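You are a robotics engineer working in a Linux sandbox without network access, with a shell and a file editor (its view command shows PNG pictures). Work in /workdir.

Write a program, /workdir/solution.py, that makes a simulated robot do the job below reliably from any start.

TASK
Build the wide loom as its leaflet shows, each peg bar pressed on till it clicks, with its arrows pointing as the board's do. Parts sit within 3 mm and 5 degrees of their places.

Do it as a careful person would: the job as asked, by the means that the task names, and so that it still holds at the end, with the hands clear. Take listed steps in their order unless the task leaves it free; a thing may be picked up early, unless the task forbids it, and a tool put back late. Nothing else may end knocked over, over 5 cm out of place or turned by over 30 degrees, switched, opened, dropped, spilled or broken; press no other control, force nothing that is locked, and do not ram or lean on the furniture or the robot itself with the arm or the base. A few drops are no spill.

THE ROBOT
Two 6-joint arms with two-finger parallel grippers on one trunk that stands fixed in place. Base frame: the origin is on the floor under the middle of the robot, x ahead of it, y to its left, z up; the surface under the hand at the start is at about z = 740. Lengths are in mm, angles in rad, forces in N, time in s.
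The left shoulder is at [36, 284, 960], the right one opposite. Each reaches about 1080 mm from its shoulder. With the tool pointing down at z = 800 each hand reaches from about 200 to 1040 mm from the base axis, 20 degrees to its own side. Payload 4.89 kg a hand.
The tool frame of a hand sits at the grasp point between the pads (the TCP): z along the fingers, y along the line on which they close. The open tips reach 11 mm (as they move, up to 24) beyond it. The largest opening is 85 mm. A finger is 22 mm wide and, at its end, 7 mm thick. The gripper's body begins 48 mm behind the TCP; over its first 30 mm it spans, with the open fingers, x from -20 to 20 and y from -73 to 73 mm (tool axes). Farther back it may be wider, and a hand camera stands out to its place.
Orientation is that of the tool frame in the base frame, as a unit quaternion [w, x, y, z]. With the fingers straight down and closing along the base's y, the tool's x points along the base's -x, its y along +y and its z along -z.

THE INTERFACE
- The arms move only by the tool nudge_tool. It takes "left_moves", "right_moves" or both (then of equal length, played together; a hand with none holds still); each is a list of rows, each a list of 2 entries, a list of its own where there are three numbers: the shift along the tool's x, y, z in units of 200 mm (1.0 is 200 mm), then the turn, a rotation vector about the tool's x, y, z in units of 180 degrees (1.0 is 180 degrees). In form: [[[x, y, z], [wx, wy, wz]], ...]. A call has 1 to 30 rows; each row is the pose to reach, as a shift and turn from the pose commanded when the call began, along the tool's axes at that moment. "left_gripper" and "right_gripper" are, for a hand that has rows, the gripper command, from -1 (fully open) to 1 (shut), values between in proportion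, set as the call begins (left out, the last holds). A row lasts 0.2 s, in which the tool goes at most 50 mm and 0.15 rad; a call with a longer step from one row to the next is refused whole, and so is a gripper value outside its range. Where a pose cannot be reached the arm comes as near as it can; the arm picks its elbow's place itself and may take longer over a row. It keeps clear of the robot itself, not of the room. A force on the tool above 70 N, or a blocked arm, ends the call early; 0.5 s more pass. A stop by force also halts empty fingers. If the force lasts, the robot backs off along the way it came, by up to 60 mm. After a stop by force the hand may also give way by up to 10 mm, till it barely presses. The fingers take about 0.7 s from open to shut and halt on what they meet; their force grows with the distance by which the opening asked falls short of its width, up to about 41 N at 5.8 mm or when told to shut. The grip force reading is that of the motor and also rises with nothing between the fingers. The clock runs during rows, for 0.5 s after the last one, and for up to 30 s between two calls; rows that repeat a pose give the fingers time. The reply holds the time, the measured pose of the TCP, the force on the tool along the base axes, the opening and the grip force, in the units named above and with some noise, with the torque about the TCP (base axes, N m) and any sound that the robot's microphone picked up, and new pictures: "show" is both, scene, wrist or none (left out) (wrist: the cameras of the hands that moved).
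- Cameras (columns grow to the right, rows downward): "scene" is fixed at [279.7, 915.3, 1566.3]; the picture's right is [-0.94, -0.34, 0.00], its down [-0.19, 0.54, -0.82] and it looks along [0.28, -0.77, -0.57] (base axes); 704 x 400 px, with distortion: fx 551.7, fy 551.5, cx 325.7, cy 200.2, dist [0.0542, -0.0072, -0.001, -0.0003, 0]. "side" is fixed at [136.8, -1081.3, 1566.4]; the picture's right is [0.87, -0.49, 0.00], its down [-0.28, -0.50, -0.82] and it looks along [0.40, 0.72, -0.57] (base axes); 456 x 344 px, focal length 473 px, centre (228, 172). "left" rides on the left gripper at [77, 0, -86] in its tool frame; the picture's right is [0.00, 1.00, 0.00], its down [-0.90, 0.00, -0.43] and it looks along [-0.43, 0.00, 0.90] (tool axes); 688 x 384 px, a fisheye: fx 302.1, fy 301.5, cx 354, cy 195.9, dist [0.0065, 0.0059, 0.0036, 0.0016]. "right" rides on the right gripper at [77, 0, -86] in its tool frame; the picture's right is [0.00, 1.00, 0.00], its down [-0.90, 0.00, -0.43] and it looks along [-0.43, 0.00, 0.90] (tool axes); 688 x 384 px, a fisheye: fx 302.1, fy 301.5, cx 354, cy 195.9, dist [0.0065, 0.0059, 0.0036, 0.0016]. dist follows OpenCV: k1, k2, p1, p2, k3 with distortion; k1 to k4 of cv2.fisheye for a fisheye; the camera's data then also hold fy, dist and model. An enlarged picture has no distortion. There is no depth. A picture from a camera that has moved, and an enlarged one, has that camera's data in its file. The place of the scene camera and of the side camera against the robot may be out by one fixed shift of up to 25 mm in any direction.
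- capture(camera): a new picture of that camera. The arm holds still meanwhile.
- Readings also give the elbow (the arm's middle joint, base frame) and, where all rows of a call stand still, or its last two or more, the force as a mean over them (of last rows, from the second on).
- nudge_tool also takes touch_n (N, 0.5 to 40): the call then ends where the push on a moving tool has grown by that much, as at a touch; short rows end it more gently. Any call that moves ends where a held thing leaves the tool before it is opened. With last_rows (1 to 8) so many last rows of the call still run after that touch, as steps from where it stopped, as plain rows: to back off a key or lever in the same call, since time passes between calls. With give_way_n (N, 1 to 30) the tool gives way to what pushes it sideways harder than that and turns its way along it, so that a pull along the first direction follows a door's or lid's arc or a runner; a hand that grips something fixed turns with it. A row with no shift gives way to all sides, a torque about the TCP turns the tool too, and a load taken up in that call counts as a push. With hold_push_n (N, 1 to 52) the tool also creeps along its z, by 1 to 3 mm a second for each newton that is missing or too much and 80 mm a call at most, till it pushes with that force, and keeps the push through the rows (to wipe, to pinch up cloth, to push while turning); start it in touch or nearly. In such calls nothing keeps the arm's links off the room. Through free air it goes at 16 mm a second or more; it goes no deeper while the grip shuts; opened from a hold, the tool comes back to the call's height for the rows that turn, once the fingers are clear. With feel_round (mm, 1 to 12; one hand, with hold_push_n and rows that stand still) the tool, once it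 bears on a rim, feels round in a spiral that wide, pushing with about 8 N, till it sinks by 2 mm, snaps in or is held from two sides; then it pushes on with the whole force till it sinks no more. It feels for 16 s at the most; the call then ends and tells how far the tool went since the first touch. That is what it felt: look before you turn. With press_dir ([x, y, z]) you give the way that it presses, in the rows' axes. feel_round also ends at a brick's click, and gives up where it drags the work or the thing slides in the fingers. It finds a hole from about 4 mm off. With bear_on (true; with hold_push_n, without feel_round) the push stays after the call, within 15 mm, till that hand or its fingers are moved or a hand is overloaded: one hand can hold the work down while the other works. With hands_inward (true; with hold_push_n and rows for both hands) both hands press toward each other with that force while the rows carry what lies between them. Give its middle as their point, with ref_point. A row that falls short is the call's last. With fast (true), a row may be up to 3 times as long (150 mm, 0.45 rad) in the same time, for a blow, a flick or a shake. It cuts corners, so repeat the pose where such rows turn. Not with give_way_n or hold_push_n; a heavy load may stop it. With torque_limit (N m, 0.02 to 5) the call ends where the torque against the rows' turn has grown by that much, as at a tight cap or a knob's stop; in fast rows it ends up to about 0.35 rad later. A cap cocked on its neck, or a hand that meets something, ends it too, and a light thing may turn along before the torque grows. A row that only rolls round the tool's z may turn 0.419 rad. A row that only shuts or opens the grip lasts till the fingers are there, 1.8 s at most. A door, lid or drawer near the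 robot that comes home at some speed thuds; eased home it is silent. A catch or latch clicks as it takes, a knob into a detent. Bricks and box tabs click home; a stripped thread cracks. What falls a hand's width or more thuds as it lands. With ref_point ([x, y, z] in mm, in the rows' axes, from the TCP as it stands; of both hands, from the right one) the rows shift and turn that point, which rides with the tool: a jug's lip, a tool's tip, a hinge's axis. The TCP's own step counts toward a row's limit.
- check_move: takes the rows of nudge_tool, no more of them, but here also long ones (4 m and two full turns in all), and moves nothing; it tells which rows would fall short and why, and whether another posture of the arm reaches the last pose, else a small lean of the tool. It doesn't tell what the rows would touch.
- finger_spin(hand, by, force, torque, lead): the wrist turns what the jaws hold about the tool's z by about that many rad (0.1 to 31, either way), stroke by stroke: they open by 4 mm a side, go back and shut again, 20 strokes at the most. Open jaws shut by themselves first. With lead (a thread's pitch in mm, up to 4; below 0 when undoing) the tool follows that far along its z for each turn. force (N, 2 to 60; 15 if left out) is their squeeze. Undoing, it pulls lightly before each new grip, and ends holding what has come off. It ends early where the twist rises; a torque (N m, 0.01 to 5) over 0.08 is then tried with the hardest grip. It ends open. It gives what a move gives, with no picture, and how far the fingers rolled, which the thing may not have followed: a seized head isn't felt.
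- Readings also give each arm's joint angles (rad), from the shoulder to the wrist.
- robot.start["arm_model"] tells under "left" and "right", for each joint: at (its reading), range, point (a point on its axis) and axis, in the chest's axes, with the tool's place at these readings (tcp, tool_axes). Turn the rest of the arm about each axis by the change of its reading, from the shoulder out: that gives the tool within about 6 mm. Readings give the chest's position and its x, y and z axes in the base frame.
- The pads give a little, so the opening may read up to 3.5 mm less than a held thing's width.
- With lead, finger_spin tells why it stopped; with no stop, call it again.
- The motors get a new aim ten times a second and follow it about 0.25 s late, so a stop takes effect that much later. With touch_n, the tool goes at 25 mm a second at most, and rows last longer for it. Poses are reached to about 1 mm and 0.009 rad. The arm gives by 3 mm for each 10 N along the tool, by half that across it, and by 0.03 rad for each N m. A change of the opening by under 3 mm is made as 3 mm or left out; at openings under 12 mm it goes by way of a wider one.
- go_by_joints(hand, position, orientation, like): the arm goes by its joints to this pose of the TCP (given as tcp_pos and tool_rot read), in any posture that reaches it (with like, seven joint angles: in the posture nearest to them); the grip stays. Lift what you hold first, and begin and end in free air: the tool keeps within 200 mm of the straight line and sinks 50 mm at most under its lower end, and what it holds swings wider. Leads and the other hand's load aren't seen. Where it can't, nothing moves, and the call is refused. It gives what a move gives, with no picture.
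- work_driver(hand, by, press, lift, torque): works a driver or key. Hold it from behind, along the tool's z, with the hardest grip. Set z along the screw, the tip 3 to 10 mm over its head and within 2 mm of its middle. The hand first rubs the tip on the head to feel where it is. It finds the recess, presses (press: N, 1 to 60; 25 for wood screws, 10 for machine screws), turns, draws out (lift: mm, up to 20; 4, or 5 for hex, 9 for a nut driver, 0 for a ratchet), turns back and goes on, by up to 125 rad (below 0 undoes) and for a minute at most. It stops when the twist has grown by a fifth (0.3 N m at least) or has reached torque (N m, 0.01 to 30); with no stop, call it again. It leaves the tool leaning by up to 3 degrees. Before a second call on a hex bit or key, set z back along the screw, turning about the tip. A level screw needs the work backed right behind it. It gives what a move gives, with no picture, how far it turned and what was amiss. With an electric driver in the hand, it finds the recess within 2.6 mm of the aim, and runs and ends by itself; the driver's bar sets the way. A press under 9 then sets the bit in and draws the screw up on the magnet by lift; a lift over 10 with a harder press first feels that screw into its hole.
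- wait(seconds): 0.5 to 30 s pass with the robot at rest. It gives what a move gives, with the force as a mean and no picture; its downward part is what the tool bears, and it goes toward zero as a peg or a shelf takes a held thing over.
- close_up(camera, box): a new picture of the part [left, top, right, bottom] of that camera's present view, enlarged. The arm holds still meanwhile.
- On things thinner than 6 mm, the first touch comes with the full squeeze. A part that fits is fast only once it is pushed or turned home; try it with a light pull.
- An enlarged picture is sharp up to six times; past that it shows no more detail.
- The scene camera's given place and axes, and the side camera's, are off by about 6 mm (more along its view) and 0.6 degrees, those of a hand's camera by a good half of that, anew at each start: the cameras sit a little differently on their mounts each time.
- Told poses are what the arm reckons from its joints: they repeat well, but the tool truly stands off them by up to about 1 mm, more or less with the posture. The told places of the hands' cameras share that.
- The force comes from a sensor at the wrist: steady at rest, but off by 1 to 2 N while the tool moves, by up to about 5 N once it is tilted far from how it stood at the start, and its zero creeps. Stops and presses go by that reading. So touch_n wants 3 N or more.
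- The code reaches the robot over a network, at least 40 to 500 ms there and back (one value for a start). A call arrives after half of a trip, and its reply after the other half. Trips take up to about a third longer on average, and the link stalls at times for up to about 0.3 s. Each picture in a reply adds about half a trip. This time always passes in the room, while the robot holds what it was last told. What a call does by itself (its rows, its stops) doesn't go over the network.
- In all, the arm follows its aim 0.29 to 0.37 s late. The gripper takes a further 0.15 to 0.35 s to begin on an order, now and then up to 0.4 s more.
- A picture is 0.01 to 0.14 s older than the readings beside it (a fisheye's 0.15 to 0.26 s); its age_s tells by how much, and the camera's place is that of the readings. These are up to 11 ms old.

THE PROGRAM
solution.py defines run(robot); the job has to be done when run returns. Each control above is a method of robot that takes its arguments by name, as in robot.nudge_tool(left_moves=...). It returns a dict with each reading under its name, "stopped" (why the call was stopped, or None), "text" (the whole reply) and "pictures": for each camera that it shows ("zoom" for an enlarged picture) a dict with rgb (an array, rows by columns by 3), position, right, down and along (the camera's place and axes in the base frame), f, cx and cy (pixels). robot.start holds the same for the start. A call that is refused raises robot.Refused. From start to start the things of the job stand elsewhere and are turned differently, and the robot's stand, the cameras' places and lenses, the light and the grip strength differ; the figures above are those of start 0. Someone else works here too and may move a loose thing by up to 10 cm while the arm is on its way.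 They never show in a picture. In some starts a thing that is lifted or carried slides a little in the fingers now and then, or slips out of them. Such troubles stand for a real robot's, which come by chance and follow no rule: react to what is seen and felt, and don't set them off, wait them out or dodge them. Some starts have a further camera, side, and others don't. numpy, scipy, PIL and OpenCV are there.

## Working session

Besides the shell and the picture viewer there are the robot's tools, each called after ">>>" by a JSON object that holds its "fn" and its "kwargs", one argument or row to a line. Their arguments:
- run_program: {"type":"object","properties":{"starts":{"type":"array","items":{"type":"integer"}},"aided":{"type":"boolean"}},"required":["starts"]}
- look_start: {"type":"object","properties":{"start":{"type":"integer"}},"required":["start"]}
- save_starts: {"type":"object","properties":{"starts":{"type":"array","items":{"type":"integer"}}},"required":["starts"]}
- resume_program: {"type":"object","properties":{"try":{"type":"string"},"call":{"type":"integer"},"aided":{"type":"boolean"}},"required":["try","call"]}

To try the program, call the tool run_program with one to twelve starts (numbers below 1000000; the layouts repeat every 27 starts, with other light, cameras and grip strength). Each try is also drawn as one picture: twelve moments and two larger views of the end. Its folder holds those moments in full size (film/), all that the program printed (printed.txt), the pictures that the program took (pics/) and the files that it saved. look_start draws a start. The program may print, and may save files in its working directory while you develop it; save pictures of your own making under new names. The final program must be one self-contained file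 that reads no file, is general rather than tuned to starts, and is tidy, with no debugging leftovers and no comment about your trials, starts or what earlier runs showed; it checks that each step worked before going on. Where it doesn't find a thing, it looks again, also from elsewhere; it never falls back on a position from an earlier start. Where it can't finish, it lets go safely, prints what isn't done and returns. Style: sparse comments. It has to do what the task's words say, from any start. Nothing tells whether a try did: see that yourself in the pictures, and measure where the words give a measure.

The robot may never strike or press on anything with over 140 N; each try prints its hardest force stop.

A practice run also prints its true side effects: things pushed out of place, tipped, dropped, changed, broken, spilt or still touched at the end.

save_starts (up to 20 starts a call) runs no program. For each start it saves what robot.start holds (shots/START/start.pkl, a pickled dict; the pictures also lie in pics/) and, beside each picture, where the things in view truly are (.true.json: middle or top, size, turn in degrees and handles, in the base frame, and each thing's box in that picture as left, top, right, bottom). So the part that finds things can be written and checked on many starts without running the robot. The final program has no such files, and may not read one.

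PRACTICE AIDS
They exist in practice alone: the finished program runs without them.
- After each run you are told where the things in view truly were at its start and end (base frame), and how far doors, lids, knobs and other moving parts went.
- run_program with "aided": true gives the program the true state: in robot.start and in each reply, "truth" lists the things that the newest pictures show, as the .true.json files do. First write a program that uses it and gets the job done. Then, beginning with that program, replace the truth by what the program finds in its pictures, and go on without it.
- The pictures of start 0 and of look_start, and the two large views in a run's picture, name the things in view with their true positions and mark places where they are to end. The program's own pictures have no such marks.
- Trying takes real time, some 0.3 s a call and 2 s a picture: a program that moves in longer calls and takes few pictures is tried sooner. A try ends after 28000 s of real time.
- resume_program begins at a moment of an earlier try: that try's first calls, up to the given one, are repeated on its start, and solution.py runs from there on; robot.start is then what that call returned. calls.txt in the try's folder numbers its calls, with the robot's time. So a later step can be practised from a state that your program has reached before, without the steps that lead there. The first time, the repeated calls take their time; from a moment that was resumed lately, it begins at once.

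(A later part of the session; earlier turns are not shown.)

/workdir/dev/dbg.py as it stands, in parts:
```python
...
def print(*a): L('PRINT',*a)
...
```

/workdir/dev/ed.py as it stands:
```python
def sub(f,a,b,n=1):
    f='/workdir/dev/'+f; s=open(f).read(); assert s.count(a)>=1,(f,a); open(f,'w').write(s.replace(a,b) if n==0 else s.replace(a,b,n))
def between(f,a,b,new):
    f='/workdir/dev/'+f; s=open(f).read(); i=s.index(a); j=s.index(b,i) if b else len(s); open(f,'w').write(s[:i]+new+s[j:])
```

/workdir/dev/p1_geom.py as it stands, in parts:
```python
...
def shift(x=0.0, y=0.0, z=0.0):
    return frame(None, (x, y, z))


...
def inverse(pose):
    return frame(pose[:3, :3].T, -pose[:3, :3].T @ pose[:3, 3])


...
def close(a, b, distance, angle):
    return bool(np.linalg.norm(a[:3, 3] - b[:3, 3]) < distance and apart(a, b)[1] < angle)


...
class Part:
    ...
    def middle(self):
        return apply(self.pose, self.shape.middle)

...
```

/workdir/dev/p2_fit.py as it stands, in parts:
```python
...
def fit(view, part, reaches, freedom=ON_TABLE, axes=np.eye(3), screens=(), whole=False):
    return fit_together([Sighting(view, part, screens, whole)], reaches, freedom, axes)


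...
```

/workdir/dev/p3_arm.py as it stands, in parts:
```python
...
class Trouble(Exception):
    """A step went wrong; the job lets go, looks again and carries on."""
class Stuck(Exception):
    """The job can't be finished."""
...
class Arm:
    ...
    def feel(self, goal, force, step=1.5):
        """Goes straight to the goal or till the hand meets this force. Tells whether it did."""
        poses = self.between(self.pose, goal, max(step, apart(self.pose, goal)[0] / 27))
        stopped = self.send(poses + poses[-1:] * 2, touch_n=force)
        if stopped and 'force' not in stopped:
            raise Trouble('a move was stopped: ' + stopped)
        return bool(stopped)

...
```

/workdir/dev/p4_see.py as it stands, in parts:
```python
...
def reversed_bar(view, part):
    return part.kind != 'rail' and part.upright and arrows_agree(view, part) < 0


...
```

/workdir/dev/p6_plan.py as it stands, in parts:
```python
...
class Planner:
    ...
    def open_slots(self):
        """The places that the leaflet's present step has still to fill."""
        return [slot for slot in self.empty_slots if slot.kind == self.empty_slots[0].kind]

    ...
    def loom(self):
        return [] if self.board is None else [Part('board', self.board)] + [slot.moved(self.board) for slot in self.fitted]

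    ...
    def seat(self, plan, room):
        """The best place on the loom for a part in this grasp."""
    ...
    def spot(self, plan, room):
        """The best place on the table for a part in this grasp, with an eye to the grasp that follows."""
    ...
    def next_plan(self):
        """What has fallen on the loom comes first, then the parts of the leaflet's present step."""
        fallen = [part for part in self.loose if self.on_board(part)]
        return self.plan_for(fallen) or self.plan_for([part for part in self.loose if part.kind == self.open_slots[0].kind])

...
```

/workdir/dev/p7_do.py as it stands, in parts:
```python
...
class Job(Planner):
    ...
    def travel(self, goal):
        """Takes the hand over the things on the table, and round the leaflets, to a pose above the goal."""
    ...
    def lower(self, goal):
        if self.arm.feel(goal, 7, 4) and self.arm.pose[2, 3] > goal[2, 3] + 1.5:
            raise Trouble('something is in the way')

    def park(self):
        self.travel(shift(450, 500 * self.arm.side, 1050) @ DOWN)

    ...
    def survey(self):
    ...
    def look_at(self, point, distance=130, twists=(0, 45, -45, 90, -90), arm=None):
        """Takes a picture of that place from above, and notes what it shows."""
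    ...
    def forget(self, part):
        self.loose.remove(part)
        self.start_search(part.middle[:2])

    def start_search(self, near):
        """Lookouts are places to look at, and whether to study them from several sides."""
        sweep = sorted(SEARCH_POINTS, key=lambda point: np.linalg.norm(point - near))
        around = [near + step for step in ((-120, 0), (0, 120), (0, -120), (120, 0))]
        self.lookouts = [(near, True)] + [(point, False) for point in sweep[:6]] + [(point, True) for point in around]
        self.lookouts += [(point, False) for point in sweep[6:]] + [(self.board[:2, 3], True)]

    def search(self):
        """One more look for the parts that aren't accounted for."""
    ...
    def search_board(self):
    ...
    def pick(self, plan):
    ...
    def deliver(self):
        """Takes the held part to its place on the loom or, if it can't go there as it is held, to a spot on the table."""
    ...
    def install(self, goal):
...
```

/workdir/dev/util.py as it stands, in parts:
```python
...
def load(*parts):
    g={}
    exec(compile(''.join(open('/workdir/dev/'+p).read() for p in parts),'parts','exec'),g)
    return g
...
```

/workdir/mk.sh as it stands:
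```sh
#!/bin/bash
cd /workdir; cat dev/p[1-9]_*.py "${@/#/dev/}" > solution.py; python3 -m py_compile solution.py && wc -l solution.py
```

```bash
cd /workdir; cat dev/p5_plan.py dev/p6_plan.py
```

```text
# ---------------------------------------------------------------- room to move

class Surroundings:
    """Where the table is bare, and how far any point is from the leaflets, the wall and other things on the tables."""
    STEP = 5.0
    ORIGIN = np.array([150.0, -750.0, TABLE_Z])
    CLUTTER_HEIGHT, LEAFLET_HEIGHT, LEAFLET_DEPTH = 58.0, 275.0, 190.0

    def __init__(self, overheads, parts):
        self.points = self.ORIGIN + self.STEP * np.stack(np.meshgrid(range(240), range(300), [0], indexing='ij'), -1)[:, :, 0]
        table, loom, other = np.zeros((3, 240, 300), bool)
        for overhead in overheads:
            grey = overhead.seen & (overhead.saturation < 0.06) & (overhead.darkness < 0.3)
            grey &= overhead.light < 1.25 * np.median(overhead.light[grey])
            state = np.where(cv2.medianBlur(grey.astype(np.uint8), 5), 1, 3).astype(np.uint8)
            state[cv2.dilate(overhead.mask([part.corners for part in parts]), disc(13)) > 0] = 2
            state = overhead.sample(overhead.project(self.points), state * overhead.seen)
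            table, loom, other = table | (state == 1), loom | (state == 2), other | (state == 3)
        taken = ndimage.binary_opening(~table & ~loom, np.ones((3, 3)))
        x = self.points[:, :, 0]
        sheets = ndimage.binary_opening(other & ~table, np.ones((6, 18))) & (x > 760)
        feet = np.where(sheets.any(0), x[sheets.argmax(0), 0], np.inf)
        feet = ndimage.minimum_filter1d(feet, 5) - self.STEP
        slope = np.clip((x - feet) * self.LEAFLET_HEIGHT / self.LEAFLET_DEPTH, 0, self.LEAFLET_HEIGHT)
        height = np.where(x >= feet, slope, taken * self.CLUTTER_HEIGHT)
        height[x > feet[110:190].min() + self.LEAFLET_DEPTH] = np.inf
        patches = ndimage.label(height == 0)[0]
        self.bare = patches == 1 + np.bincount(patches.ravel())[1:].argmax()
        filled = height[:, :, None] > np.arange(70) * self.STEP
        self.distances = ndimage.distance_transform_edt(~filled, self.STEP).astype(np.float32) - self.STEP / 2

    def cells(self, points):
        return ((points - self.ORIGIN) / self.STEP).T

    def clearance(self, balls):
        return (ndimage.map_coordinates(self.distances, self.cells(balls[:, :3]), order=1, mode='nearest') - balls[:, 3]).min()

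    def hides(self, part):
        """Whether a part has been taken for something fixed."""
        return not ndimage.map_coordinates(self.bare, self.cells(part.spine)[:2], order=0).all()


class Room:
    """The surroundings together with the loom's parts as they lie now."""

    def __init__(self, surroundings, parts):
        self.surroundings, self.parts = surroundings, parts
        self.inverses = np.array([inverse(part.pose @ shift(*middle)) for part in parts for middle, _ in part.shape.boxes])
        self.halves = np.array([half for part in parts for _, half in part.shape.boxes])

    def clearance(self, balls):
        """The least distance of the balls from anything; below zero also where one of them meets the table."""
        if (balls[:, 2] - 1.1 * balls[:, 3]).min() < TABLE_Z + 0.3:
            return -1.0
        low = balls[balls[:, 2] - balls[:, 3] < SAFE_Z + 20]
        local = low[:, :3] @ self.inverses[:, :3, :3].transpose(0, 2, 1) + self.inverses[:, None, :3, 3]
        outside = np.linalg.norm(np.maximum(np.abs(local) - self.halves[:, None], 0), axis=2)
        return (outside - low[:, 3]).min(initial=self.surroundings.clearance(balls))

    def free_radii(self):
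        """For each cell of the table, how far the bare table reaches round it."""
        bare = self.surroundings.bare.astype(np.uint8)
        for part in self.parts:
            cv2.fillConvexPoly(bare, cv2.convexHull(np.round(self.surroundings.cells(part.corners)[1::-1].T).astype(np.int32)), 0)
        return cv2.distanceTransform(bare, cv2.DIST_L2, 5) * self.surroundings.STEP


# ---------------------------------------------------------------- grasps

# The tool's pose in the part's frame; rolls are those at which the part can be put down again from this grasp.
# The fingers come down a sidestep farther out along the part's z.
Grasp = collections.namedtuple('Grasp', 'pose opening width cost rolls use sidestep', defaults=[0])
FIT, STAND_UP, FETCH = range(3)


def peg_grasps(bar):
    """The fingers close along the bar on the caps of four pegs. This leaves them room in the loom, and lets the hand
    lean round the bar, to take it lying and put it down standing. One finger stays outside the row, so they can't jam in it."""
    def both_ends(angle, aside, side, cost, rolls, use):
        depth = 3.0 - 1.3 * abs(np.sin(np.radians(angle)))
        hand = turn_x(angle) @ shift(0, aside, tip_reach(73) - depth) @ turn_z(side) @ DOWN
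        return [Grasp(shift(x - 0.45, 0, 25.2) @ hand, 73, 67.3, cost, rolls, use) for x in (-10, 10)]

    grasps = []
    if bar.upright:
        for lean, side in itertools.product((0, -14, 14, -28, 28), (-90, 90)):
            grasps += both_ends(lean, 0, side, 0.8 * abs(lean), [0], FIT if abs(lean) < 20 else FETCH)
    elif bar.on_side:
        up = np.sign(bar.roll)
        for lean, side in itertools.product((47, 38, 30, 20, 0, -15, -30), (-90, 90)):
            angle, aside = up * (lean - 90), up * 0.13 * lean
            most = 64 if side == 90 * up else 38  # the hand can't lean far toward its camera
            rolls = [up * roll for roll in (0, 6, 12) if 90 - lean - roll <= most]
            if rolls:
                grasps += both_ends(angle, aside, side, abs(rolls[0]) + 0.3 * abs(lean - 32), rolls, STAND_UP)
            grasps += both_ends(angle, aside, side, 0.5 * abs(lean), [90 * up], FETCH)
    return grasps


def stud_grasps(rail):
    """A rail on its side is stood up by its second and fourth stud, with the fingers' edges against its top."""
    if not rail.on_side:
        return []
    up = np.sign(rail.roll)
    pose = shift(z=RAIL_THICK + 10.5) @ turn_x(-90 * up) @ shift(z=tip_reach(54) - 6) @ turn_z(90 * up) @ DOWN
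    return [Grasp(pose, 60, 53.5, 0, [28 * up, 34 * up], STAND_UP, 3)]


def cross_grasps(part):
    """The fingers close across the part. The hand may pitch along it and, a little, roll round it."""
    across = unit(np.cross(UP, part.pose[:3, 0]))
    axes = frame(np.column_stack([part.pose[:3, 0], across, np.cross(part.pose[:3, 0], across)]), part.middle)
    local = apply(inverse(axes), np.vstack(part.solids))
    low, high = local.min(0), local.max(0)
    base = inverse(part.pose) @ axes @ shift(0, (low[1] + high[1]) / 2, low[2])
    width, rail, grasps = high[1] - low[1], part.kind == 'rail', []
    rolls = [part.roll - 35 * np.sign(part.roll) * (abs(part.roll) > 115)]  # what lies on its back is tipped over
    for place, pitch, roll in itertools.product(PEGS, (0, -15, 15, -30, 30, -45, 45), (0, -8, 8, -15, 15)):
        tilt, opening = np.radians(abs(pitch)), width + (9 if roll else 11)
        corner_to_peg = (min(6.5 / np.tan(max(tilt, 0.01)), 22) - 6.5 * np.tan(tilt)) / 2
        along = place * (1.25 if rail else 1) + np.sign(pitch) * (corner_to_peg - 11 * np.cos(tilt))
        height = 1.8 + 11 * np.sin(tilt) + (opening / 2 + 7) * np.sin(np.radians(abs(roll))) * np.cos(tilt)
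        cost = 0.5 * abs(pitch) + 2.2 * abs(roll) + 0.25 * abs(place)
        use = FIT if rail and part.upright and not roll and cost < 14 else FETCH
        for flip in (0, 180):
            pose = base @ shift(along, 0, height) @ turn_y(pitch) @ turn_x(roll) @ shift(z=tip_reach(width)) @ turn_z(flip) @ DOWN
            grasps.append(Grasp(pose, opening, width, cost, rolls, use))
            if not pitch and not roll:
                grasps.append(Grasp(pose @ shift(z=-4), width + 6, width, cost + 20, rolls, FETCH))
    return grasps


def grasps_for(part, use):
    grasps = stud_grasps(part) if part.kind == 'rail' else peg_grasps(part)
    if use == FETCH or part.kind == 'rail':
        grasps += cross_grasps(part)
    return [grasp for grasp in grasps if grasp.use == use or (use == FETCH and grasp.use == FIT)]


# ---------------------------------------------------------------- choosing the next step

Plan = collections.namedtuple('Plan', 'cost arm part grasp')
Goal = collections.namedtuple('Goal', 'cost pose slot')  # where a held part is to go; no slot means on the table
NOWHERE = Goal(np.inf, None, None)


def cheapest(choices, count=None):
    return sorted((choice for choice in choices if choice.cost < np.inf), key=lambda choice: choice.cost)[:count]


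class Planner:
    """What is known about the table, and what is best done next."""

    def __init__(self, arms):
        self.arms = arms
        self.surroundings = self.board = None
        self.loose = []
        self.fitted = []  # entries of LEAFLET
        self.mishaps = []  # tool poses at which something went wrong

    @property
    def empty_slots(self):
        return [slot for slot in LEAFLET if slot not in self.fitted]

    @property
    def open_slots(self):
        """The places that the leaflet's present step has still to fill."""
        return [slot for slot in self.empty_slots if slot.kind == self.empty_slots[0].kind]

    @property
    def loom(self):
        return [] if self.board is None else [Part('board', self.board)] + [slot.moved(self.board) for slot in self.fitted]

    def on_board(self, part):
        return (np.abs(apply(inverse(self.board), part.spine)[:, :2] - SHAPES['board'].middle[:2]) < (123, 80)).all(1).any()

    def room(self, without=None):
        return Room(self.surroundings, self.loom + [part for part in self.loose if part is not without])

    def effort(self, arm, pose, opening, room):
        strain = arm.strain(pose)
        clearance = room.clearance(arm.balls(pose, opening)) if strain < np.inf else 0
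        if clearance < 1:
            return np.inf
        return strain + 60 / (clearance + 1) + self.misgiving(pose)

    def misgiving(self, pose):
        return 25 * sum(close(pose, mishap, 15, 12) for mishap in self.mishaps)

    def holds(self, part, use, room):
        return [Plan(grasp.cost + self.effort(arm, part.pose @ grasp.pose, grasp.opening, room), arm, part, grasp)
                for grasp in grasps_for(part, use) for arm in self.arms]

    def seat(self, plan, room):
        """The best place on the loom for a part in this grasp."""
        goals = [NOWHERE]
        for slot in self.open_slots:
            blocked = any(spacing(slot.moved(self.board), part) < 25 for part in self.loose if part is not plan.part and self.on_board(part))
            if slot.kind == plan.part.kind and not blocked:
                for pose in [slot.pose] + [slot.pose @ turn_z(180)] * (slot.kind == 'rail'):
                    goals.append(Goal(self.effort(plan.arm, self.board @ pose @ plan.grasp.pose, plan.grasp.opening, room), pose, slot))
        return min(goals, key=lambda goal: goal.cost)

    def spot(self, plan, room):
        """The best place on the table for a part in this grasp, with an eye to the grasp that follows."""
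        _, arm, part, grasp = plan
        radii, points = room.free_radii(), self.surroundings.points
        way = np.linalg.norm(points - part.middle, axis=2) + 2 * np.linalg.norm(points - (600, 130 * arm.side, TABLE_Z), axis=2)
        costs = np.where(radii > 24, 0.02 * way + 0.3 * np.maximum(95 - radii, 0), np.inf)
        goals = []
        while len(goals) < 300 and costs.min() < np.inf:
            cell = np.unravel_index(costs.argmin(), costs.shape)
            for yaw, roll in itertools.product(range(0, 360, 30), grasp.rolls):
                rest = resting(part.kind, points[cell], yaw, roll)
                free = ndimage.map_coordinates(radii, self.surroundings.cells(rest.spine)[:2], order=1).min()
                if free > 24:
                    cost = self.effort(arm, rest.pose @ grasp.pose, grasp.opening, room) + 300 / free
                    goals.append(Goal(cost + costs[cell] + 0.7 * abs(roll - 90 * round(roll / 90)), rest.pose, None))
            costs[np.linalg.norm(points - points[cell], axis=2) < 60] = np.inf
        return min([NOWHERE] + [self.with_sequel(part.kind, goal, room) for goal in cheapest(goals, 8)], key=lambda goal: goal.cost)

    def with_sequel(self, kind, goal, room):
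        part = Part(kind, goal.pose)
        part = resting(kind, part.middle, heading(part.pose), 90 * round(part.roll / 90))
        sequel = min([100] + [plan.cost for plan in self.holds(part, FIT if part.upright else STAND_UP, room)])
        return goal._replace(cost=goal.cost + sequel)

    def next_plan(self):
        """What has fallen on the loom comes first, then the parts of the leaflet's present step."""
        fallen = [part for part in self.loose if self.on_board(part)]
        return self.plan_for(fallen) or self.plan_for([part for part in self.loose if part.kind == self.open_slots[0].kind])

    def plan_for(self, wanted):
        """Fit one of these parts, stand one up, fetch one to where that can be done, or clear the way to one."""
        in_the_way = [part for part in self.loose if part not in wanted and any(spacing(part, other) < 50 for other in wanted)]
        best = Plan(np.inf, None, None, None)
        for parts, use, extra in ((wanted, FIT, 0), (wanted, STAND_UP, 40), (wanted, FETCH, 100), (in_the_way, FETCH, 170)):
            if best.cost < extra + 30:
                break
            rooms = {part: self.room(part) for part in parts}
            plans = cheapest((plan for part in parts for plan in self.holds(part, use, rooms[part])), 12)
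            for plan in plans:
                if extra + plan.cost + 30 * (use != FIT) < best.cost:
                    goal = (self.seat if use == FIT else self.spot)(plan, rooms[plan.part])
                    best = min(best, plan._replace(cost=extra + plan.cost + goal.cost), key=lambda plan: plan.cost)
        return best if best.part else None

    def viewpoint(self, point, distance, arms, twists=(0, 45, -45, 90, -90)):
        """An arm and a pose from which its camera looks at a point of the table, or None."""
        choices = []
        for arm, lean, twist in itertools.product(arms, (0, 12, 24, 36), twists):
            bearing = np.degrees(np.arctan2(point[1] - arm.base[1], point[0] - arm.base[0]))
            pose = shift(*point[:2], TABLE_Z) @ turn_z(bearing) @ turn_y(-lean) @ turn_z(twist) @ shift(z=distance) @ DOWN
            pose = arm.raised(pose @ shift(0.3 * distance - 35))
            if arm.posture(pose)[0] > 10 and self.surroundings.clearance(arm.balls(pose, arm.gap, arm.load)) > 12:
                cost = arm.strain(shift(z=-75) @ pose) + lean + 0.1 * abs(twist - twists[0]) + self.misgiving(pose)
                choices.append(Plan(cost, arm, None, pose))
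        return next(((choice.arm, choice.grasp) for choice in cheapest(choices)), None)
```

```bash
cd /workdir; cat dev/p7_do.py; cat dev/dbg.py; cat ev.sh
```

```text
# ---------------------------------------------------------------- doing the job

SURVEY_VIEWS = ((500, 0), (770, -8))  # x, lean
CALIBRATION_VIEWS = ((0, 230, -40, 0), (-90, 160, -20, 55), (0, 120, 45, 0), (90, 160, -20, -55), (140, 150, -50, 0))  # twist, z, x, y
SEARCH_POINTS = [np.array([x, y]) for x in (450, 650, 850, 990) for y in (-400, -200, 0, 200, 400)]
IN_FINGERS = (3, 0.6, 2, 0.015, 0.08, 0.02)
AIMS = ((0, 0), (0, 0), (0.9, 0), (-0.9, 0), (0, 0.9), (0, -0.9))  # offsets from a part's place, for one attempt each
PRESSES = (14, 22, 31, 40)


class Job(Planner):
    def __init__(self, robot):
        readings = dict(robot.start)
        super().__init__([Arm(robot, name, readings) for name in ('left', 'right')])
        self.robot, self.arm = robot, self.arms[1]
        self.grasp = None
        self.aim = None  # the tool pose that is being worked toward
        self.overheads, self.ever_seen = [], []
        self.fresh = []  # parts seen since the hand last touched anything
        self.board_lost = False
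        self.lookouts, self.searches = [], 0
        self.doubts = []

    # moving

    def travel(self, goal):
        """Takes the hand over the things on the table, and round the leaflets, to a pose above the goal."""
        arm, self.aim = self.arm, goal
        start, end = arm.raised(arm.pose), arm.raised(goal)
        back = [shift(min(600 - pose[0, 3], 0)) @ pose for pose in (start, end)]

        def margin(pose):
            reach = arm.posture(pose)[0]
            return min(reach, self.surroundings.clearance(arm.balls(pose, arm.gap, arm.load)), 12) if self.surroundings else reach

        for stops in ([start, end], [start, back[0], end], [start, back[1], end], [start, *back, end]):
            path = [arm.raised(pose) for a, b in zip(stops, stops[1:]) for pose in arm.between(a, b)]
            if min(map(margin, path)) > min(margin(start), margin(end)) - 0.5:
                break
        arm.move(start, *path)

    def lower(self, goal):
        if self.arm.feel(goal, 7, 4) and self.arm.pose[2, 3] > goal[2, 3] + 1.5:
            raise Trouble('something is in the way')

    def park(self):
        self.travel(shift(450, 500 * self.arm.side, 1050) @ DOWN)

    def use(self, arm):
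        if arm is not self.arm:
            self.park()
            self.arm = arm

    # looking

    def survey(self):
        views = []
        for arm in self.arms:
            self.use(arm)
            for x, lean in SURVEY_VIEWS:
                self.travel(shift(x, 230 * arm.side, 1050) @ turn_y(lean) @ DOWN)
                views.append((arm, arm.view()))
            arm.white = table_white(views[-2][1])
            for _, view in views[-2:]:
                view.rgb /= arm.white
        self.overheads = [Overhead(view) for _, view in views]
        self.board = find_board(self.overheads)
        self.remap()
        for arm in self.arms[::-1]:
            self.calibrate(arm)
        for arm, view in views:
            view.set_mount(arm.mount)
        self.overheads = [Overhead(view) for _, view in views]
        for overhead in self.overheads:
            self.note_parts(overhead)
        self.remap()
        self.fresh = []
        self.lookouts = [(point, False) for point in SEARCH_POINTS]

    def remap(self):
        self.ever_seen += self.loose + self.loom
        self.surroundings = Surroundings(self.overheads, self.ever_seen)

    def calibrate(self, arm):
        for _ in range(3):
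            if self.board is None or self.board_lost:
                self.search_board()
            self.use(arm)
            views = []
            for twist, z, x, y in CALIBRATION_VIEWS:
                pose = shift(*self.board[:2, 3] + (x, y * arm.side), TABLE_Z + z) @ turn_z(-arm.side * twist) @ DOWN
                if arm.posture(pose)[0] > 10 and self.surroundings.clearance(arm.balls(pose, arm.gap)) > 15:
                    self.travel(pose)
                    views.append(arm.view())
            mount, board, agreement = calibrate(views, self.board)
            if agreement > 0.8:
                arm.mount, self.board = mount, board
                return
            self.board_lost = True
        raise Stuck('the cameras could not be calibrated on the board')

    def look_at(self, point, distance=130, twists=(0, 45, -45, 90, -90), arm=None):
        """Takes a picture of that place from above, and notes what it shows."""
        free = [self.arm] if self.arm.load else [arm] if arm else self.arms
        choice = self.viewpoint(point, distance, free, twists)
        if not choice:
            return None
        self.use(choice[0])
        self.travel(choice[1])
        if not self.arm.load and self.arm.gap < 60:
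            self.arm.grip(73)
        view = self.arm.view()
        if self.arm.load:
            view.hidden |= cv2.dilate(view.mask([self.arm.held.corners]), disc(25))
        overhead = Overhead(view)
        self.note_board(overhead)
        if not self.board_lost:
            self.note_parts(overhead)
        return overhead

    def note_board(self, overhead):
        if self.board is not None and not self.board_lost:
            pose, agreement, count = fit_loom(overhead.view, self.board, self.fitted, (4, 2))
            if count < 70 or (agreement > 0.5 and close(pose, self.board, 5, 2)):
                return
        board = find_board([overhead], self.fitted)
        self.board_lost = board is None
        if not self.board_lost:
            self.board = board

    def note_parts(self, overhead):
        for part in [part for part in self.loose if is_gone(overhead, part)]:
            self.forget(part)
        for part in find_parts(overhead, sorted({slot.kind for slot in self.empty_slots})):
            same = [old for old in self.loose if overlap(old, part)]
            if not self.on_board(part) and all(part.mark > old.mark * (1 if old in self.fresh else 0.5) for old in same):
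                self.loose = [old for old in self.loose if old not in same] + [part]
                self.fresh.append(part)

    def forget(self, part):
        self.loose.remove(part)
        self.start_search(part.middle[:2])

    def start_search(self, near):
        """Lookouts are places to look at, and whether to study them from several sides."""
        sweep = sorted(SEARCH_POINTS, key=lambda point: np.linalg.norm(point - near))
        around = [near + step for step in ((-120, 0), (0, 120), (0, -120), (120, 0))]
        self.lookouts = [(near, True)] + [(point, False) for point in sweep[:6]] + [(point, True) for point in around]
        self.lookouts += [(point, False) for point in sweep[6:]] + [(self.board[:2, 3], True)]

    def search(self):
        """One more look for the parts that aren't accounted for."""
        point, closely = self.lookouts.pop(0)
        known, self.searches = list(self.loose), self.searches + 1
        overheads = self.study(point) if closely else [self.look_at(point, 190, np.roll((0, 60, -60), self.searches))]
        if any(self.surroundings.hides(part) for part in self.loose if part not in known):
            self.overheads += filter(None, overheads)
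            self.remap()

    def study(self, point):
        """Looks at a place from three sides, to find what has fallen there whichever way it lies."""
        missing, known = self.missing, list(self.loose)
        chooser = self.viewpoint(point, 160, self.arms)
        overheads = [self.look_at(point, 160, (twist, 0.6 * twist, twist + 30), chooser[0]) for twist in (100, 0, -100)] if chooser else []
        overheads = list(filter(None, overheads))
        if len(overheads) < 2 or self.board_lost:
            return overheads
        for part in [part for part in self.loose if part.kind in missing and not any(overlap(part, old) for old in known)]:
            if fit_anyhow(overheads, part, (2, 1.2), ON_TABLE).mark < 0.65:
                self.loose.remove(part)
        for kind in self.missing:
            part = locate(overheads, kind, point, self.loose + self.loom)
            if part:
                part.mark = 4.0
                self.loose.append(part)
                self.fresh.append(part)
        return overheads

    def search_board(self):
        self.board_lost = True
        near = (650, 0) if self.board is None else self.board[:2, 3]
        for point in [near] + sorted(SEARCH_POINTS, key=lambda point: np.linalg.norm(point - near)):
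            self.look_at(point, 230)
            if not self.board_lost:
                return self.remap()
        raise Stuck('the board was not found')

    @property
    def missing(self):
        held = [self.arm.load] if self.arm.load else []
        return collections.Counter(slot.kind for slot in self.empty_slots) - collections.Counter(part.kind for part in self.loose + held)

    # handling

    def pick(self, plan):
        _, arm, part, grasp = plan
        self.use(arm)
        self.fresh = []
        self.travel(part.pose @ grasp.pose)
        arm.grip(grasp.opening)
        self.lower(shift(z=32) @ self.aim)
        view = arm.view(part.corners, 25)
        screens = [other.corners for other in self.loose if other is not part and spacing(part, other) < 60]
        seen, agreement = refit(view, part, (4, 2.5, 1.5, 1), screens)
        if agreement < (0.4 if self.on_board(part) else 0.6) or reversed_bar(view, seen):
            self.forget(part)
            raise Trouble('a part does not lie as it was seen')
        replan = abs(seen.roll - part.roll) > 5
        part.pose = seen.pose
        if replan:
            return self.fresh.append(part)
        part.mark, approach = 0, part.pose @ shift(z=grasp.sidestep) @ grasp.pose
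        arm.settle(shift(z=30) @ approach, [(0, 0, 0)], 0.7)
        self.lower(approach)
        if grasp.sidestep:
            arm.feel(part.pose @ grasp.pose, 5)
        load = part.moved(inverse(arm.pose))
        arm.grip(0)
        if not grasp.width - (3 if part.upright or part.on_side else 11) < arm.gap < grasp.width + 3:
            arm.grip(grasp.opening)
            raise Trouble('the fingers did not get hold of a part')
        self.loose.remove(part)
        arm.load, arm.load_gap, self.grasp = load, arm.gap, grasp
        arm.move(shift(z=12) @ arm.pose, step=6)

    def deliver(self):
        """Takes the held part to its place on the loom or, if it can't go there as it is held, to a spot on the table."""
        arm = self.arm
        plan, room = Plan(0, arm, arm.held, self.grasp._replace(pose=inverse(arm.load.pose))), self.room()
        goal = self.seat(plan, room) if self.grasp.use == FIT else NOWHERE
        if goal is not NOWHERE:
            return self.install(goal)
        goal = self.spot(plan, room)
        if goal is NOWHERE:
            raise Stuck('there is no room to put a part down')
        self.put_down(Part(arm.load.kind, goal.pose))

    def put_down(self, part):
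        goal = part.pose @ inverse(self.arm.load.pose)
        self.travel(goal)
        self.lower(shift(z=15) @ goal)
        self.arm.feel(shift(z=-5) @ goal, 5)
        self.loose.append(resting(part.kind, part.middle, heading(part.pose), 90 * round(part.roll / 90)))
        self.release()

    def release(self):
        self.arm.grip(self.grasp.opening)
        self.arm.move(self.arm.pose @ shift(z=-18), step=7)

    def regrasp(self, reason):
        self.grasp = self.grasp._replace(use=FETCH)
        raise Trouble(reason)

    def sight(self, reaches):
        """Measures the held part and the loom in one picture."""
        arm = self.arm
        view = arm.view()
        pose, agreement, _ = fit(view, arm.held, reaches, IN_FINGERS, arm.pose[:3, :3])
        if agreement < 0.6 or reversed_bar(view, Part(arm.load.kind, pose)):
            self.regrasp('a part does not sit in the fingers as it should')
        arm.load.pose = inverse(arm.pose) @ pose
        skew = np.degrees(rotvec(arm.load.pose @ self.grasp.pose))
        if np.hypot(skew[0], skew[2]) > 2.8 or abs(skew[1]) > 10:
            self.aim = None
            self.regrasp('a part has slid in the fingers')
        pose, agreement, _ = fit_loom(view, self.board, self.fitted, reaches, [arm.held.corners])
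        if agreement < 0.55:
            self.board_lost = True
            raise Trouble('the board is not where it was')
        self.board = pose

    def install(self, goal):
        arm, rail = self.arm, goal.slot.kind == 'rail'

        def above(height):
            return shift(z=height) @ self.board @ goal.pose @ inverse(arm.load.pose)

        arm.heard = ''
        self.travel(above(0))
        self.sight((6, 4, 2, 1.2))
        arm.move(arm.raised(above(0)))
        self.lower(above(14))
        for offset in AIMS:
            self.sight((3, 2, 1, 1))
            aside = shift(*self.board[:3, :2] @ offset)
            arm.settle(aside @ above(13 if rail else 11), apply(arm.load.pose, [(-50, 0, 0), (50, 0, 0)]), 0.7)
            arm.feel(aside @ above(-5), 7, 1.0)
            if arm.pose[2, 3] - above(0)[2, 3] < (2.5 if rail else 3.4):
                break
            arm.move(above(14), step=7)
        else:
            self.regrasp('a part does not go into its place')
        self.start_search(arm.pose[:2, 3])
        self.release()
        if rail:
            self.check_rail(goal.slot)
        else:
            self.press(goal.slot)
        print('Fitted part %d of %d (%s)' % (len(self.fitted), len(LEAFLET), goal.slot.kind))

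    def check_rail(self, slot):
        rail = slot.moved(self.board)
        pose, agreement, _ = fit(self.arm.view(), rail, (3, 2, 1))
        if agreement < 0.6 or not close(pose, rail.pose, 3, 2):
            raise Trouble('a rail does not lie on its pins')
        self.fitted.append(slot)

    def press(self, slot):
        """Presses on a bar's pegs with the shut fingers, harder each time, till it clicks."""
        arm = self.arm
        top = self.board @ slot.pose @ shift(-0.5, 0, BAR_HEIGHT + tip_reach(0))
        top = min((top @ turn_z(side) @ DOWN for side in (-90, 90)), key=lambda pose: apart(pose, arm.pose)[1])
        if 'snap' not in arm.heard:
            arm.move(shift(z=20) @ top)
            arm.grip(0)
            touched = arm.feel(shift(z=-8) @ top, 7, 2.0)
            if 'snap' not in arm.heard and not (touched and -2 < arm.pose[2, 3] - top[2, 3] < 4):
                raise Trouble('a bar does not sit on its studs')
        self.fitted.append(slot)
        for force in PRESSES:
            if 'snap' not in arm.heard:
                arm.feel(shift(z=-6 - 0.45 * force) @ top, force)
        for peg in (0, -20, 20):
            if 'snap' not in arm.heard:
                arm.move(shift(z=10) @ arm.pose, top @ shift(0, peg, -10))
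                arm.feel(top @ shift(0, peg, 10), 10)
                arm.send([arm.pose] * 12, hold_push_n=52)
                arm.move(shift(z=25) @ arm.pose, step=10)
        if 'snap' not in arm.heard:
            self.doubts.append('a %s bar did not click' % slot.kind)
        arm.move(shift(z=25) @ top, step=10)

    # the whole job

    def step(self):
        if self.board_lost:
            return self.search_board()
        if self.arm.load:
            return self.deliver()
        if self.missing and self.lookouts:
            return self.search()
        plan = self.next_plan()
        if not plan:
            raise Stuck('no %s can be got hold of' % self.open_slots[0].kind)
        if plan.part in self.fresh:
            return self.pick(plan)
        self.look_at(plan.part.middle[:2], arm=plan.arm)
        if plan.part in self.loose and not self.board_lost:
            self.fresh.append(plan.part) if plan.part.mark else self.forget(plan.part)

    def recover(self):
        arm, self.fresh = self.arm, []
        if arm.load and arm.gap < arm.load_gap - 5:
            arm.load = None
            self.start_search(arm.pose[:2, 3])
        elif self.aim is not None:
            self.mishaps.append(self.aim)

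    def build(self):
        self.survey()
        for _ in range(300):
            if not self.empty_slots:
                return
            try:
                self.step()
            except (Trouble, self.robot.Refused) as trouble:
                print('Trying again:', trouble)
                self.recover()
        raise Stuck('too many attempts')


def run(robot):
    job = Job(robot)
    try:
        job.build()
    except Stuck as reason:
        print('Not finished:', reason)
    job.park()


# ---- dev only
import traceback, pickle, time
_log=open('log.txt','w'); _S={'job':None,'pic':0,'n':0}
_print=print
def print(*a): L('PRINT',*a)
def L(*a):
    j=_S['job']; _print('%6.1f #%d'%(j.arm.readings['clock'] if j else 0,_S['n']),*a,file=_log,flush=True)
def P(p): return '(%.1f %.1f %.1f | %.1f %.1f %.1f)'%(*p[:3,3],*np.degrees(rotvec(p)))
def Q(p): return '%s@%.0f,%.0f y%.0f r%.0f m%.2f'%(p.kind,*p.middle[:2],heading(p.pose),p.roll,p.mark)
def T(p): 
    return '[%.0f %.0f %.0f lean %.0f]'%(*p[:3,3],np.degrees(np.arccos(np.clip(-p[2,2],-1,1))))
_fit=fit_together
def fit_together(ss,*a,**k):
    r=_fit(ss,*a,**k)
    if _S.get('fitlog'): L('   fit',ss[0].part.kind,P(inverse(ss[0].part.pose)@r[0]),'%.2f'%r[1],r[2])
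    return r
_locate=locate
def locate(*a):
    t=time.time(); r=_locate(*a); L('LOCATE',a[1],r and '%s z%.0f pitch %.0f'%(Q(r),r.middle[2]-740,np.degrees(np.arcsin(r.pose[2,0]))),'%.1fs'%(time.time()-t)); return r
def wrap(cls,name,before=None,after=None,fitlog=False):
    f=getattr(cls,name)
    def g(self,*a,**k):
        if before: L(before(self,*a,**k))
        old=_S.get('fitlog'); _S['fitlog']=fitlog or (old and cls is Arm)
        try: r=f(self,*a,**k)
        except Exception as e:
            if not getattr(e,'seen',0): L('!!',name,type(e).__name__,str(e)[:300]); e.seen=1
            raise
        finally: _S['fitlog']=old
        if after:
            m=after(self,r,*a,**k)
            if m: L(m)
        return r
    setattr(cls,name,g)
class Counting:
    def __init__(s,r): s.r=r; s.start=r.start; s.Refused=r.Refused
    def __getattr__(s,n):
        f=getattr(s.r,n)
        def g(**k):
            _S['n']+=1; r=f(**k)
            if r.get('heard'): L('   heard',r['heard'])
            if r.get('stopped') and 'touch_n' not in k: L('   STOP',r['stopped'][:60],np.round(r[_S['job'].arm.name+'_tcp_pos']))
            return r
        return g
wrap(Job,'survey',after=lambda s,r:'survey board %s missing %s mounts %s'%(P(s.board),dict(s.missing),[P(a.mount) for a in s.arms]))
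wrap(Job,'look_at',after=lambda s,r,p,*a,**k:'look %s %s %s loose %d miss %s'%(np.round(p),s.arm.name,T(s.arm.pose) if r else None,len(s.loose),dict(s.missing)))
wrap(Job,'forget',before=lambda s,p:'FORGET '+Q(p))
wrap(Job,'pick',before=lambda s,p:'PICK %s %s use %d cost %.0f %s'%(p.arm.name,Q(p.part),p.grasp.use,p.cost,T(p.part.pose@p.grasp.pose)),after=lambda s,r,p:'   gap %.1f/%.1f'%(s.arm.gap,p.grasp.width),fitlog=True)
wrap(Job,'put_down',before=lambda s,r:'PUT %s %s'%(Q(r),T(r.pose@inverse(s.arm.load.pose))))
wrap(Job,'install',before=lambda s,g:'INSTALL %s %s'%(g.slot.kind,g.slot.pose[:2,3]))
wrap(Job,'sight',fitlog=True)
wrap(Job,'press',before=lambda s,slot:'   press')
wrap(Job,'check_rail',fitlog=True)
wrap(Job,'step')
import io,os
class Pk(pickle.Pickler):
    def persistent_id(s,o):
        if isinstance(o,Counting): return 'robot'
        if isinstance(o,(Surroundings,Overhead)):
            if not hasattr(o,'tag'):
                _S['tags']=_S.get('tags',0)+1; o.tag='big%d.pkl'%_S['tags']
                d=dict(o.__dict__)
                if 'view' in d: d.pop('view'); d.pop('colours'); d.pop('rgb')
                pickle.dump((type(o).__name__,d),open(o.tag,'wb'))
            return o.tag
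        if isinstance(o,Shape): return ('shape',[k for k,v in SHAPES.items() if v is o][0])
        if isinstance(o,Part) and any(o is x for x in LEAFLET): return ('slot',LEAFLET.index(o))
        if isinstance(o,type) and o.__name__ in ('Part','Arm','Grasp'): return ('class',o.__name__)
        if isinstance(o,dict) and 'pictures' in o: return 'readings'
def load_state(folder,n,robot,readings):
    class U(pickle.Unpickler):
        def persistent_load(s,k):
            if k=='robot': return robot
            if k=='readings': return readings
            if isinstance(k,str):
                c,d=pickle.load(open(folder+'/'+k,'rb')); o=globals()[c].__new__(globals()[c]); o.__dict__.update(d); del o.tag; return o
            return SHAPES[k[1]] if k[0]=='shape' else LEAFLET[k[1]] if k[0]=='slot' else globals()[k[1]]
    return U(open(folder+'/s%04d.pkl'%n,'rb')).load()
_step=Job.step
def step(self):
    Pk(open('s%04d.pkl'%_S['n'],'wb')).dump(self.__dict__); return _step(self)
Job.step=step
def resume(folder,n):
    def init(self,robot):
        self.__dict__.update(load_state(folder,n,robot,dict(robot.start,pictures={}))); _S['job']=self; _S['n']=n
    Job.__init__=init; Job.survey=lambda s:None
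wrap(Arm,'feel',after=lambda s,r,g,f,*a,**k:'   feel %d -> %s %s'%(f,r,np.round(s.pose[:3,3]-g[:3,3],1)) if r or f!=7 else None)
_view=Arm.view
def view(self,*a,**k):
    v=_view(self,*a,**k); _S['pic']+=1
    pickle.dump(dict({k:x for k,x in v.__dict__.items() if k not in('rgb','hidden')},jpg=cv2.imencode('.png',np.clip(v.rgb,0,255).astype(np.uint8))[1],tool=self.pose,gap=self.gap,load=(self.load.kind,self.load.pose) if self.load else None,board=_S['job'].board,fitted=[LEAFLET.index(x) for x in _S['job'].fitted],loose=[(p.kind,p.pose) for p in _S['job'].loose]),open('v%04d.pkl'%_S['n'],'wb'))
    return v
Arm.view=view
_init=Job.__init__
def init(self,robot): _init(self,robot); _S['job']=self
Job.__init__=init
_run=run
def run(robot):
    try: _run(Counting(robot))
    except Exception: L(traceback.format_exc()); raise
    L('END fitted',len(_S['job'].fitted)); _print('fitted',len(_S['job'].fitted))
wrap(Arm,'settle',after=lambda s,r,g,pts,w:'   settle %s'%np.round((apply(s.pose,pts)-apply(g,pts)).ravel(),1))
#!/bin/bash
# events of a batch
for d in runs/$1*; do echo "== $d $(grep -c PICK $d/log.txt) picks"; grep -E 'STOP|!!|FORGET' $d/log.txt | cut -c1-130 | sed 's/stopped in //; s/ Trouble//' | head -${2:-6}; done
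```

```bash
cd /workdir; cat dev/t_plan.py; cat dev/st.py; cat dev/t_v.py; cat dev/show.py; cat dev/ed.py; ./mk.sh dbg.py; time python3 dev/t_plan.py 0 7 2>&1 | tail -60
```

```text
from t_data import *
import time,types
g=load('p1_geom.py','p2_fit.py','p3_arm.py','p4_see.py','p5_plan.py','p6_plan.py'); globals().update({k:v for k,v in g.items() if not k.startswith('__')})
def prep(s):
    d=data(g,s); T=truth(g,s); out=[]
    for n in ('left','right'):
        V=d['survey'][n]+d['cal'][n]
        white=table_white(V[0])
        for v in V: v.rgb=(v.rgb/white).astype(np.float32)
        m,b,q=calibrate(V[:1]+V[2:],d['board'])
        for v in V: v.set_mount(m)
        out.append(V)
    return out,T,b,d
for s in map(int,sys.argv[1:]):
    VV,T,b,d=prep(s)
    robot=types.SimpleNamespace(start=d['start']); readings=dict(d['start'])
    P=Planner([Arm(robot,n,readings) for n in ('left','right')]); P.board=b
    P.loose=[Part(k,p) for k,p in T if k!='board']
    P.surroundings=Surroundings([Overhead(v) for v in VV[0][:2]+VV[1][:2]],P.loose+P.loom)
    log=[]; t=time.time()
    for i in range(60):
        if not P.empty_slots: break
        plan=P.next_plan()
        if not plan: log.append('STUCK'); break
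        room=P.room(plan.part); P.loose.remove(plan.part)
        goal=P.seat(plan,room) if plan.grasp.use==FIT else NOWHERE
        if goal.cost<np.inf: P.fitted.append(goal.slot); log.append('%s%s%.0f'%(plan.arm.name[0].upper(),plan.part.kind[0],plan.cost))
        else:
            goal=P.spot(plan,room); p=Part(plan.part.kind,goal.pose)
            P.loose.append(resting(p.kind,p.middle,heading(p.pose),90*round(p.roll/90)))
            log.append('%s%s%s%.0f/%.0f'%(plan.arm.name[0].upper(),'^' if plan.grasp.use==STAND_UP else '>>>',p.kind[0],plan.cost,p.roll))
    print(s,len(log),round(time.time()-t),' '.join(log))
import re,sys,glob,numpy as np
A={'rail':[],'bar':[]};B=[];tries=[];H={'rail':[],'bar':[]};press=[]
for f in sorted(sum((glob.glob('/workdir/runs/%s*/log.txt'%a) for a in sys.argv[1:]),[])):
    for blk in re.split(r'\n(?=\s*[\d.]+ #\d+ (?:INSTALL|PICK|PUT|look))',open(f).read()):
        if 'INSTALL' not in blk.split('\n')[0]: continue
        k='rail' if 'INSTALL rail' in blk else 'bar'
        fits=[(m[0],[float(x) for x in m[1].replace('|','').split()],float(m[2]),int(m[3])) for m in re.findall(r'fit (\w+) \((.*)\) ([\d.]+) (\d+)',blk)]
        h=[x for x in fits if x[0] not in('board','loom')]; b=[x for x in fits if x[0] in('board','loom')]
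        if h: A[k].append(h[0][1]+[h[0][2]])
        if h and (np.abs(h[0][1][:3]).max()>2 or np.abs(h[0][1][4:]).max()>1.7 or h[0][2]<.85): print(f[14:26],blk.split()[1],k,h[0])
        B+=[x[3] for x in b]
        fe=re.findall(r'feel 7 -> \w+ \[(.*)\]',blk)
        if fe: H[k].append(float(fe[-1].split()[2])-5)
        if len(fe)>1: print(f[14:26],blk.split()[1],k,'tries',[x.split()[2] for x in fe])
for k in A: a=np.array(A[k]); print(k,len(a),np.median(a,0).round(2),(1.48*np.median(np.abs(a-np.median(a,0)),0)).round(2),'height',np.percentile(H[k],[0,5,50,95,100]).round(1))
print('board points',np.percentile(B,[0,5,25,50]))
from util import *
import pickle
os.chdir('/workdir')
g=load(*sorted(os.path.basename(f) for f in glob.glob('/workdir/dev/p[1-9]_*.py'))); globals().update({k:v for k,v in g.items() if not k.startswith('__')})
def getv(run,n):
    d=pickle.load(open(glob.glob('/workdir/runs/%s/v%04d.pkl'%(run if 'start' in run else run+'*',n))[0],'rb'))
    v=View.__new__(View); v.__dict__.update({k:d[k] for k in ('told','f','centre','hand_solids','pose','eye')})
    v.rgb=cv2.imdecode(d['jpg'],1).astype(np.float32); v.hidden=v.mask(v.hand_solids)
    d['loose']=[Part(k,p) for k,p in d['loose']]
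    return v,d
def P(p): return '(%.1f %.1f %.1f | %.1f %.1f %.1f)'%(*p[:3,3],*np.degrees(rotvec(p)))
def Q(p): return '%s@%.0f,%.0f,%.0f y%.0f r%.0f m%.2f'%(p.kind,*p.middle,heading(p.pose),p.roll,p.mark)
def overlay(v,parts,colour=(0,255,0)):
    im=np.clip(v.rgb[:,:,::-1],0,255).astype(np.uint8).copy()
    for p in parts:
        for q in v.project(outline(p.shape,p.pose,v.eye,spacing=1.0,whole=True)[0]): cv2.circle(im,tuple(int(x) for x in q),1,colour,-1)
    return im
import sys,pickle,glob,cv2,numpy as np
sys.path.insert(0,'/workdir'); from mont import mont
def rgb(run,n):
    d=pickle.load(open(glob.glob('/workdir/runs/%s*/v%04d.pkl'%(run,n))[0],'rb')); im=cv2.imdecode(d['jpg'],1)[:,:,::-1].copy()
    cv2.putText(im,'%s #%d'%(run,n),(5,20),0,0.6,(0,0,255),2); return im
if __name__=='__main__':
    cols,w=int(sys.argv[1]),int(sys.argv[2]); ims=[]
    for a in sys.argv[3:]:
        if a.isdigit(): ims.append(rgb(run,int(a)))
        else: run=a.rstrip(':')
    mont(ims,'/workdir/pics/a.png',cols,w)
def sub(f,a,b,n=1):
    f='/workdir/dev/'+f; s=open(f).read(); assert s.count(a)>=1,(f,a); open(f,'w').write(s.replace(a,b) if n==0 else s.replace(a,b,n))
def between(f,a,b,new):
    f='/workdir/dev/'+f; s=open(f).read(); i=s.index(a); j=s.index(b,i) if b else len(s); open(f,'w').write(s[:i]+new+s[j:])
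1587 solution.py
0 24 5 Lr23 Rr24 Rr21 Rr31 Ly10 R^y67/0 Ry7 L^t64/6 Lt12 R^t68/0 Rt10 R^t93/6 Rt10 L>>>t124/90 L^t59/6 Lt13 Lp11 R^p61/0 Rp9 L^p57/0 Lp13 R>>>p120/90 R^p62/0 Rp9
7 25 5 Rr21 Lr24 Rr26 Rr36 R^y70/0 Ry6 R^y69/0 Ry7 L^t53/0 Lt11 L^t55/0 Lt12 R^t78/0 Rt9 R^t82/6 Rt10 L^p52/0 Lp11 L^p68/0 Lp13 R^p71/0 Rp9 L>>>p113/90 L^p49/0 Rp15
real	0m13.307s
user	0m12.745s
sys	0m0.667s
```

```bash
cd /workdir/dev; python3 - <<'E'
from ed import *
sub('p7_do.py','''        arm = self.arm
        plan, room = Plan(0, arm, arm.held, self.grasp._replace(pose=inverse(arm.load.pose))), self.room()
        goal = self.seat(plan, room) if self.grasp.use == FIT else NOWHERE
        if goal is not NOWHERE:
            return self.install(goal)
        goal = self.spot(plan, room)
        if goal is NOWHERE:
            raise Stuck('there is no room to put a part down')
        self.put_down(Part(arm.load.kind, goal.pose))

    def put_down(self, part):
        goal = part.pose @ inverse(self.arm.load.pose)
        self.travel(goal)
        self.lower(shift(z=15) @ goal)
        self.arm.feel(shift(z=-5) @ goal, 5)
''','''        goal = self.seat(self.holding, self.room()) if self.grasp.use == FIT else NOWHERE
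        if goal is NOWHERE:
            self.put_down(self.free_spot())
        else:
            self.install(goal)

    def free_spot(self):
        """The held part as it is to be put down; at worst, that is where it was taken from."""
        goal = self.spot(self.holding, self.room())
        return self.taken if goal is NOWHERE else Part(self.arm.load.kind, goal.pose)

    def put_down(self, part):
        goal = part.pose @ inverse(self.arm.load.pose)
        self.travel(goal)
        self.lower(shift(z=15) @ goal)
        self.arm.feel(shift(z=-5) @ goal, 5)
''')
sub('p7_do.py','''    # handling

''','''    # handling

    @property
    def holding(self):
        return Plan(0, self.arm, self.arm.held, self.grasp._replace(pose=inverse(self.arm.load.pose)))

''')
sub('p7_do.py',"arm.load, arm.load_gap, self.grasp = load, arm.gap, grasp\n","arm.load, arm.load_gap, self.grasp, self.taken = load, arm.gap, grasp, part\n")
sub('p7_do.py',"        self.grasp = None\n","        self.grasp = self.taken = None  # how the part in the hand is held, and how it lay\n")
between('p7_do.py','    def step(self):',None,'''    def inspect(self):
        """Checks in a picture that every part is in its place."""
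        overhead = self.look_at(self.board[:2, 3], 170)
        if not overhead or self.board_lost:
            raise Trouble('the finished loom was not seen')
        parts = self.loom[1:]
        for part in parts:
            screens = [bar.corners for bar in parts if bar.kind != 'rail' and bar is not part]
            pose, agreement, _ = fit(overhead.view, part, (3, 2, 1), screens=screens)
            if agreement < 0.4 or not close(pose, part.pose, 3, 5) or reversed_bar(overhead.view, part):
                self.doubts.append('a %s part is not seen to be in its place' % part.kind)
        self.inspected = True

    def step(self):
        if self.surroundings is None or not self.lookouts and not self.searches:
            self.survey()
        elif self.board_lost:
            self.search_board()
        elif self.arm.load:
            self.deliver()
        elif not self.empty_slots:
            self.inspect()
        elif self.missing and self.lookouts:
            self.search()
        else:
            self.take_next()

    def take_next(self):
        plan = self.next_plan()
        if not plan:
            raise Stuck('no further %s part can be found and got hold of' % self.open_slots[0].kind)
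        if plan.part in self.fresh:
            return self.pick(plan)
        self.look_at(plan.part.middle[:2], arm=plan.arm)
        if plan.part not in self.loose or self.board_lost:
            return
        if plan.part.mark:
            self.fresh.append(plan.part)
        else:
            self.forget(plan.part)

    def withdraw(self):
        if self.arm.load:
            self.put_down(self.free_spot())
        self.park()
        self.withdrawn = True

    def recover(self):
        arm, self.fresh = self.arm, []
        if arm.load and arm.gap < arm.load_gap - 5:
            arm.load = None
            self.start_search(arm.pose[:2, 3])
        elif self.aim is not None:
            self.mishaps.append(self.aim)

    def keep_at(self, step, done, attempts):
        for _ in range(attempts):
            try:
                step()
            except (Trouble, self.robot.Refused) as trouble:
                print('Trying again:', trouble)
                self.recover()
            if done():
                return
        raise Stuck('too many attempts')


def run(robot):
    job = Job(robot)
    for step, done, attempts in ((job.step, lambda: job.inspected, 300), (job.withdraw, lambda: job.withdrawn, 5)):
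        try:
            job.keep_at(step, done, attempts)
        except Stuck as reason:
            job.doubts.append(str(reason))
    job.doubts += ['%d %s part(s) not fitted' % (count, kind) for kind, count in collections.Counter(slot.kind for slot in job.empty_slots).items()]
    print('Not done: ' + '; '.join(job.doubts) if job.doubts else 'The loom is built.')
''')
E
grep -n "searches\|lookouts" p7_do.py
```

```text
23:        self.lookouts, self.searches = [], 0
80:        self.lookouts = [(point, False) for point in SEARCH_POINTS]
150:        self.lookouts = [(near, True)] + [(point, False) for point in sweep[:6]] + [(point, True) for point in around]
151:        self.lookouts += [(point, False) for point in sweep[6:]] + [(self.board[:2, 3], True)]
155:        point, closely = self.lookouts.pop(0)
156:        known, self.searches = list(self.loose), self.searches + 1
157:        overheads = self.study(point) if closely else [self.look_at(point, 190, np.roll((0, 60, -60), self.searches))]
356:        if self.surroundings is None or not self.lookouts and not self.searches:
364:        elif self.missing and self.lookouts:
```

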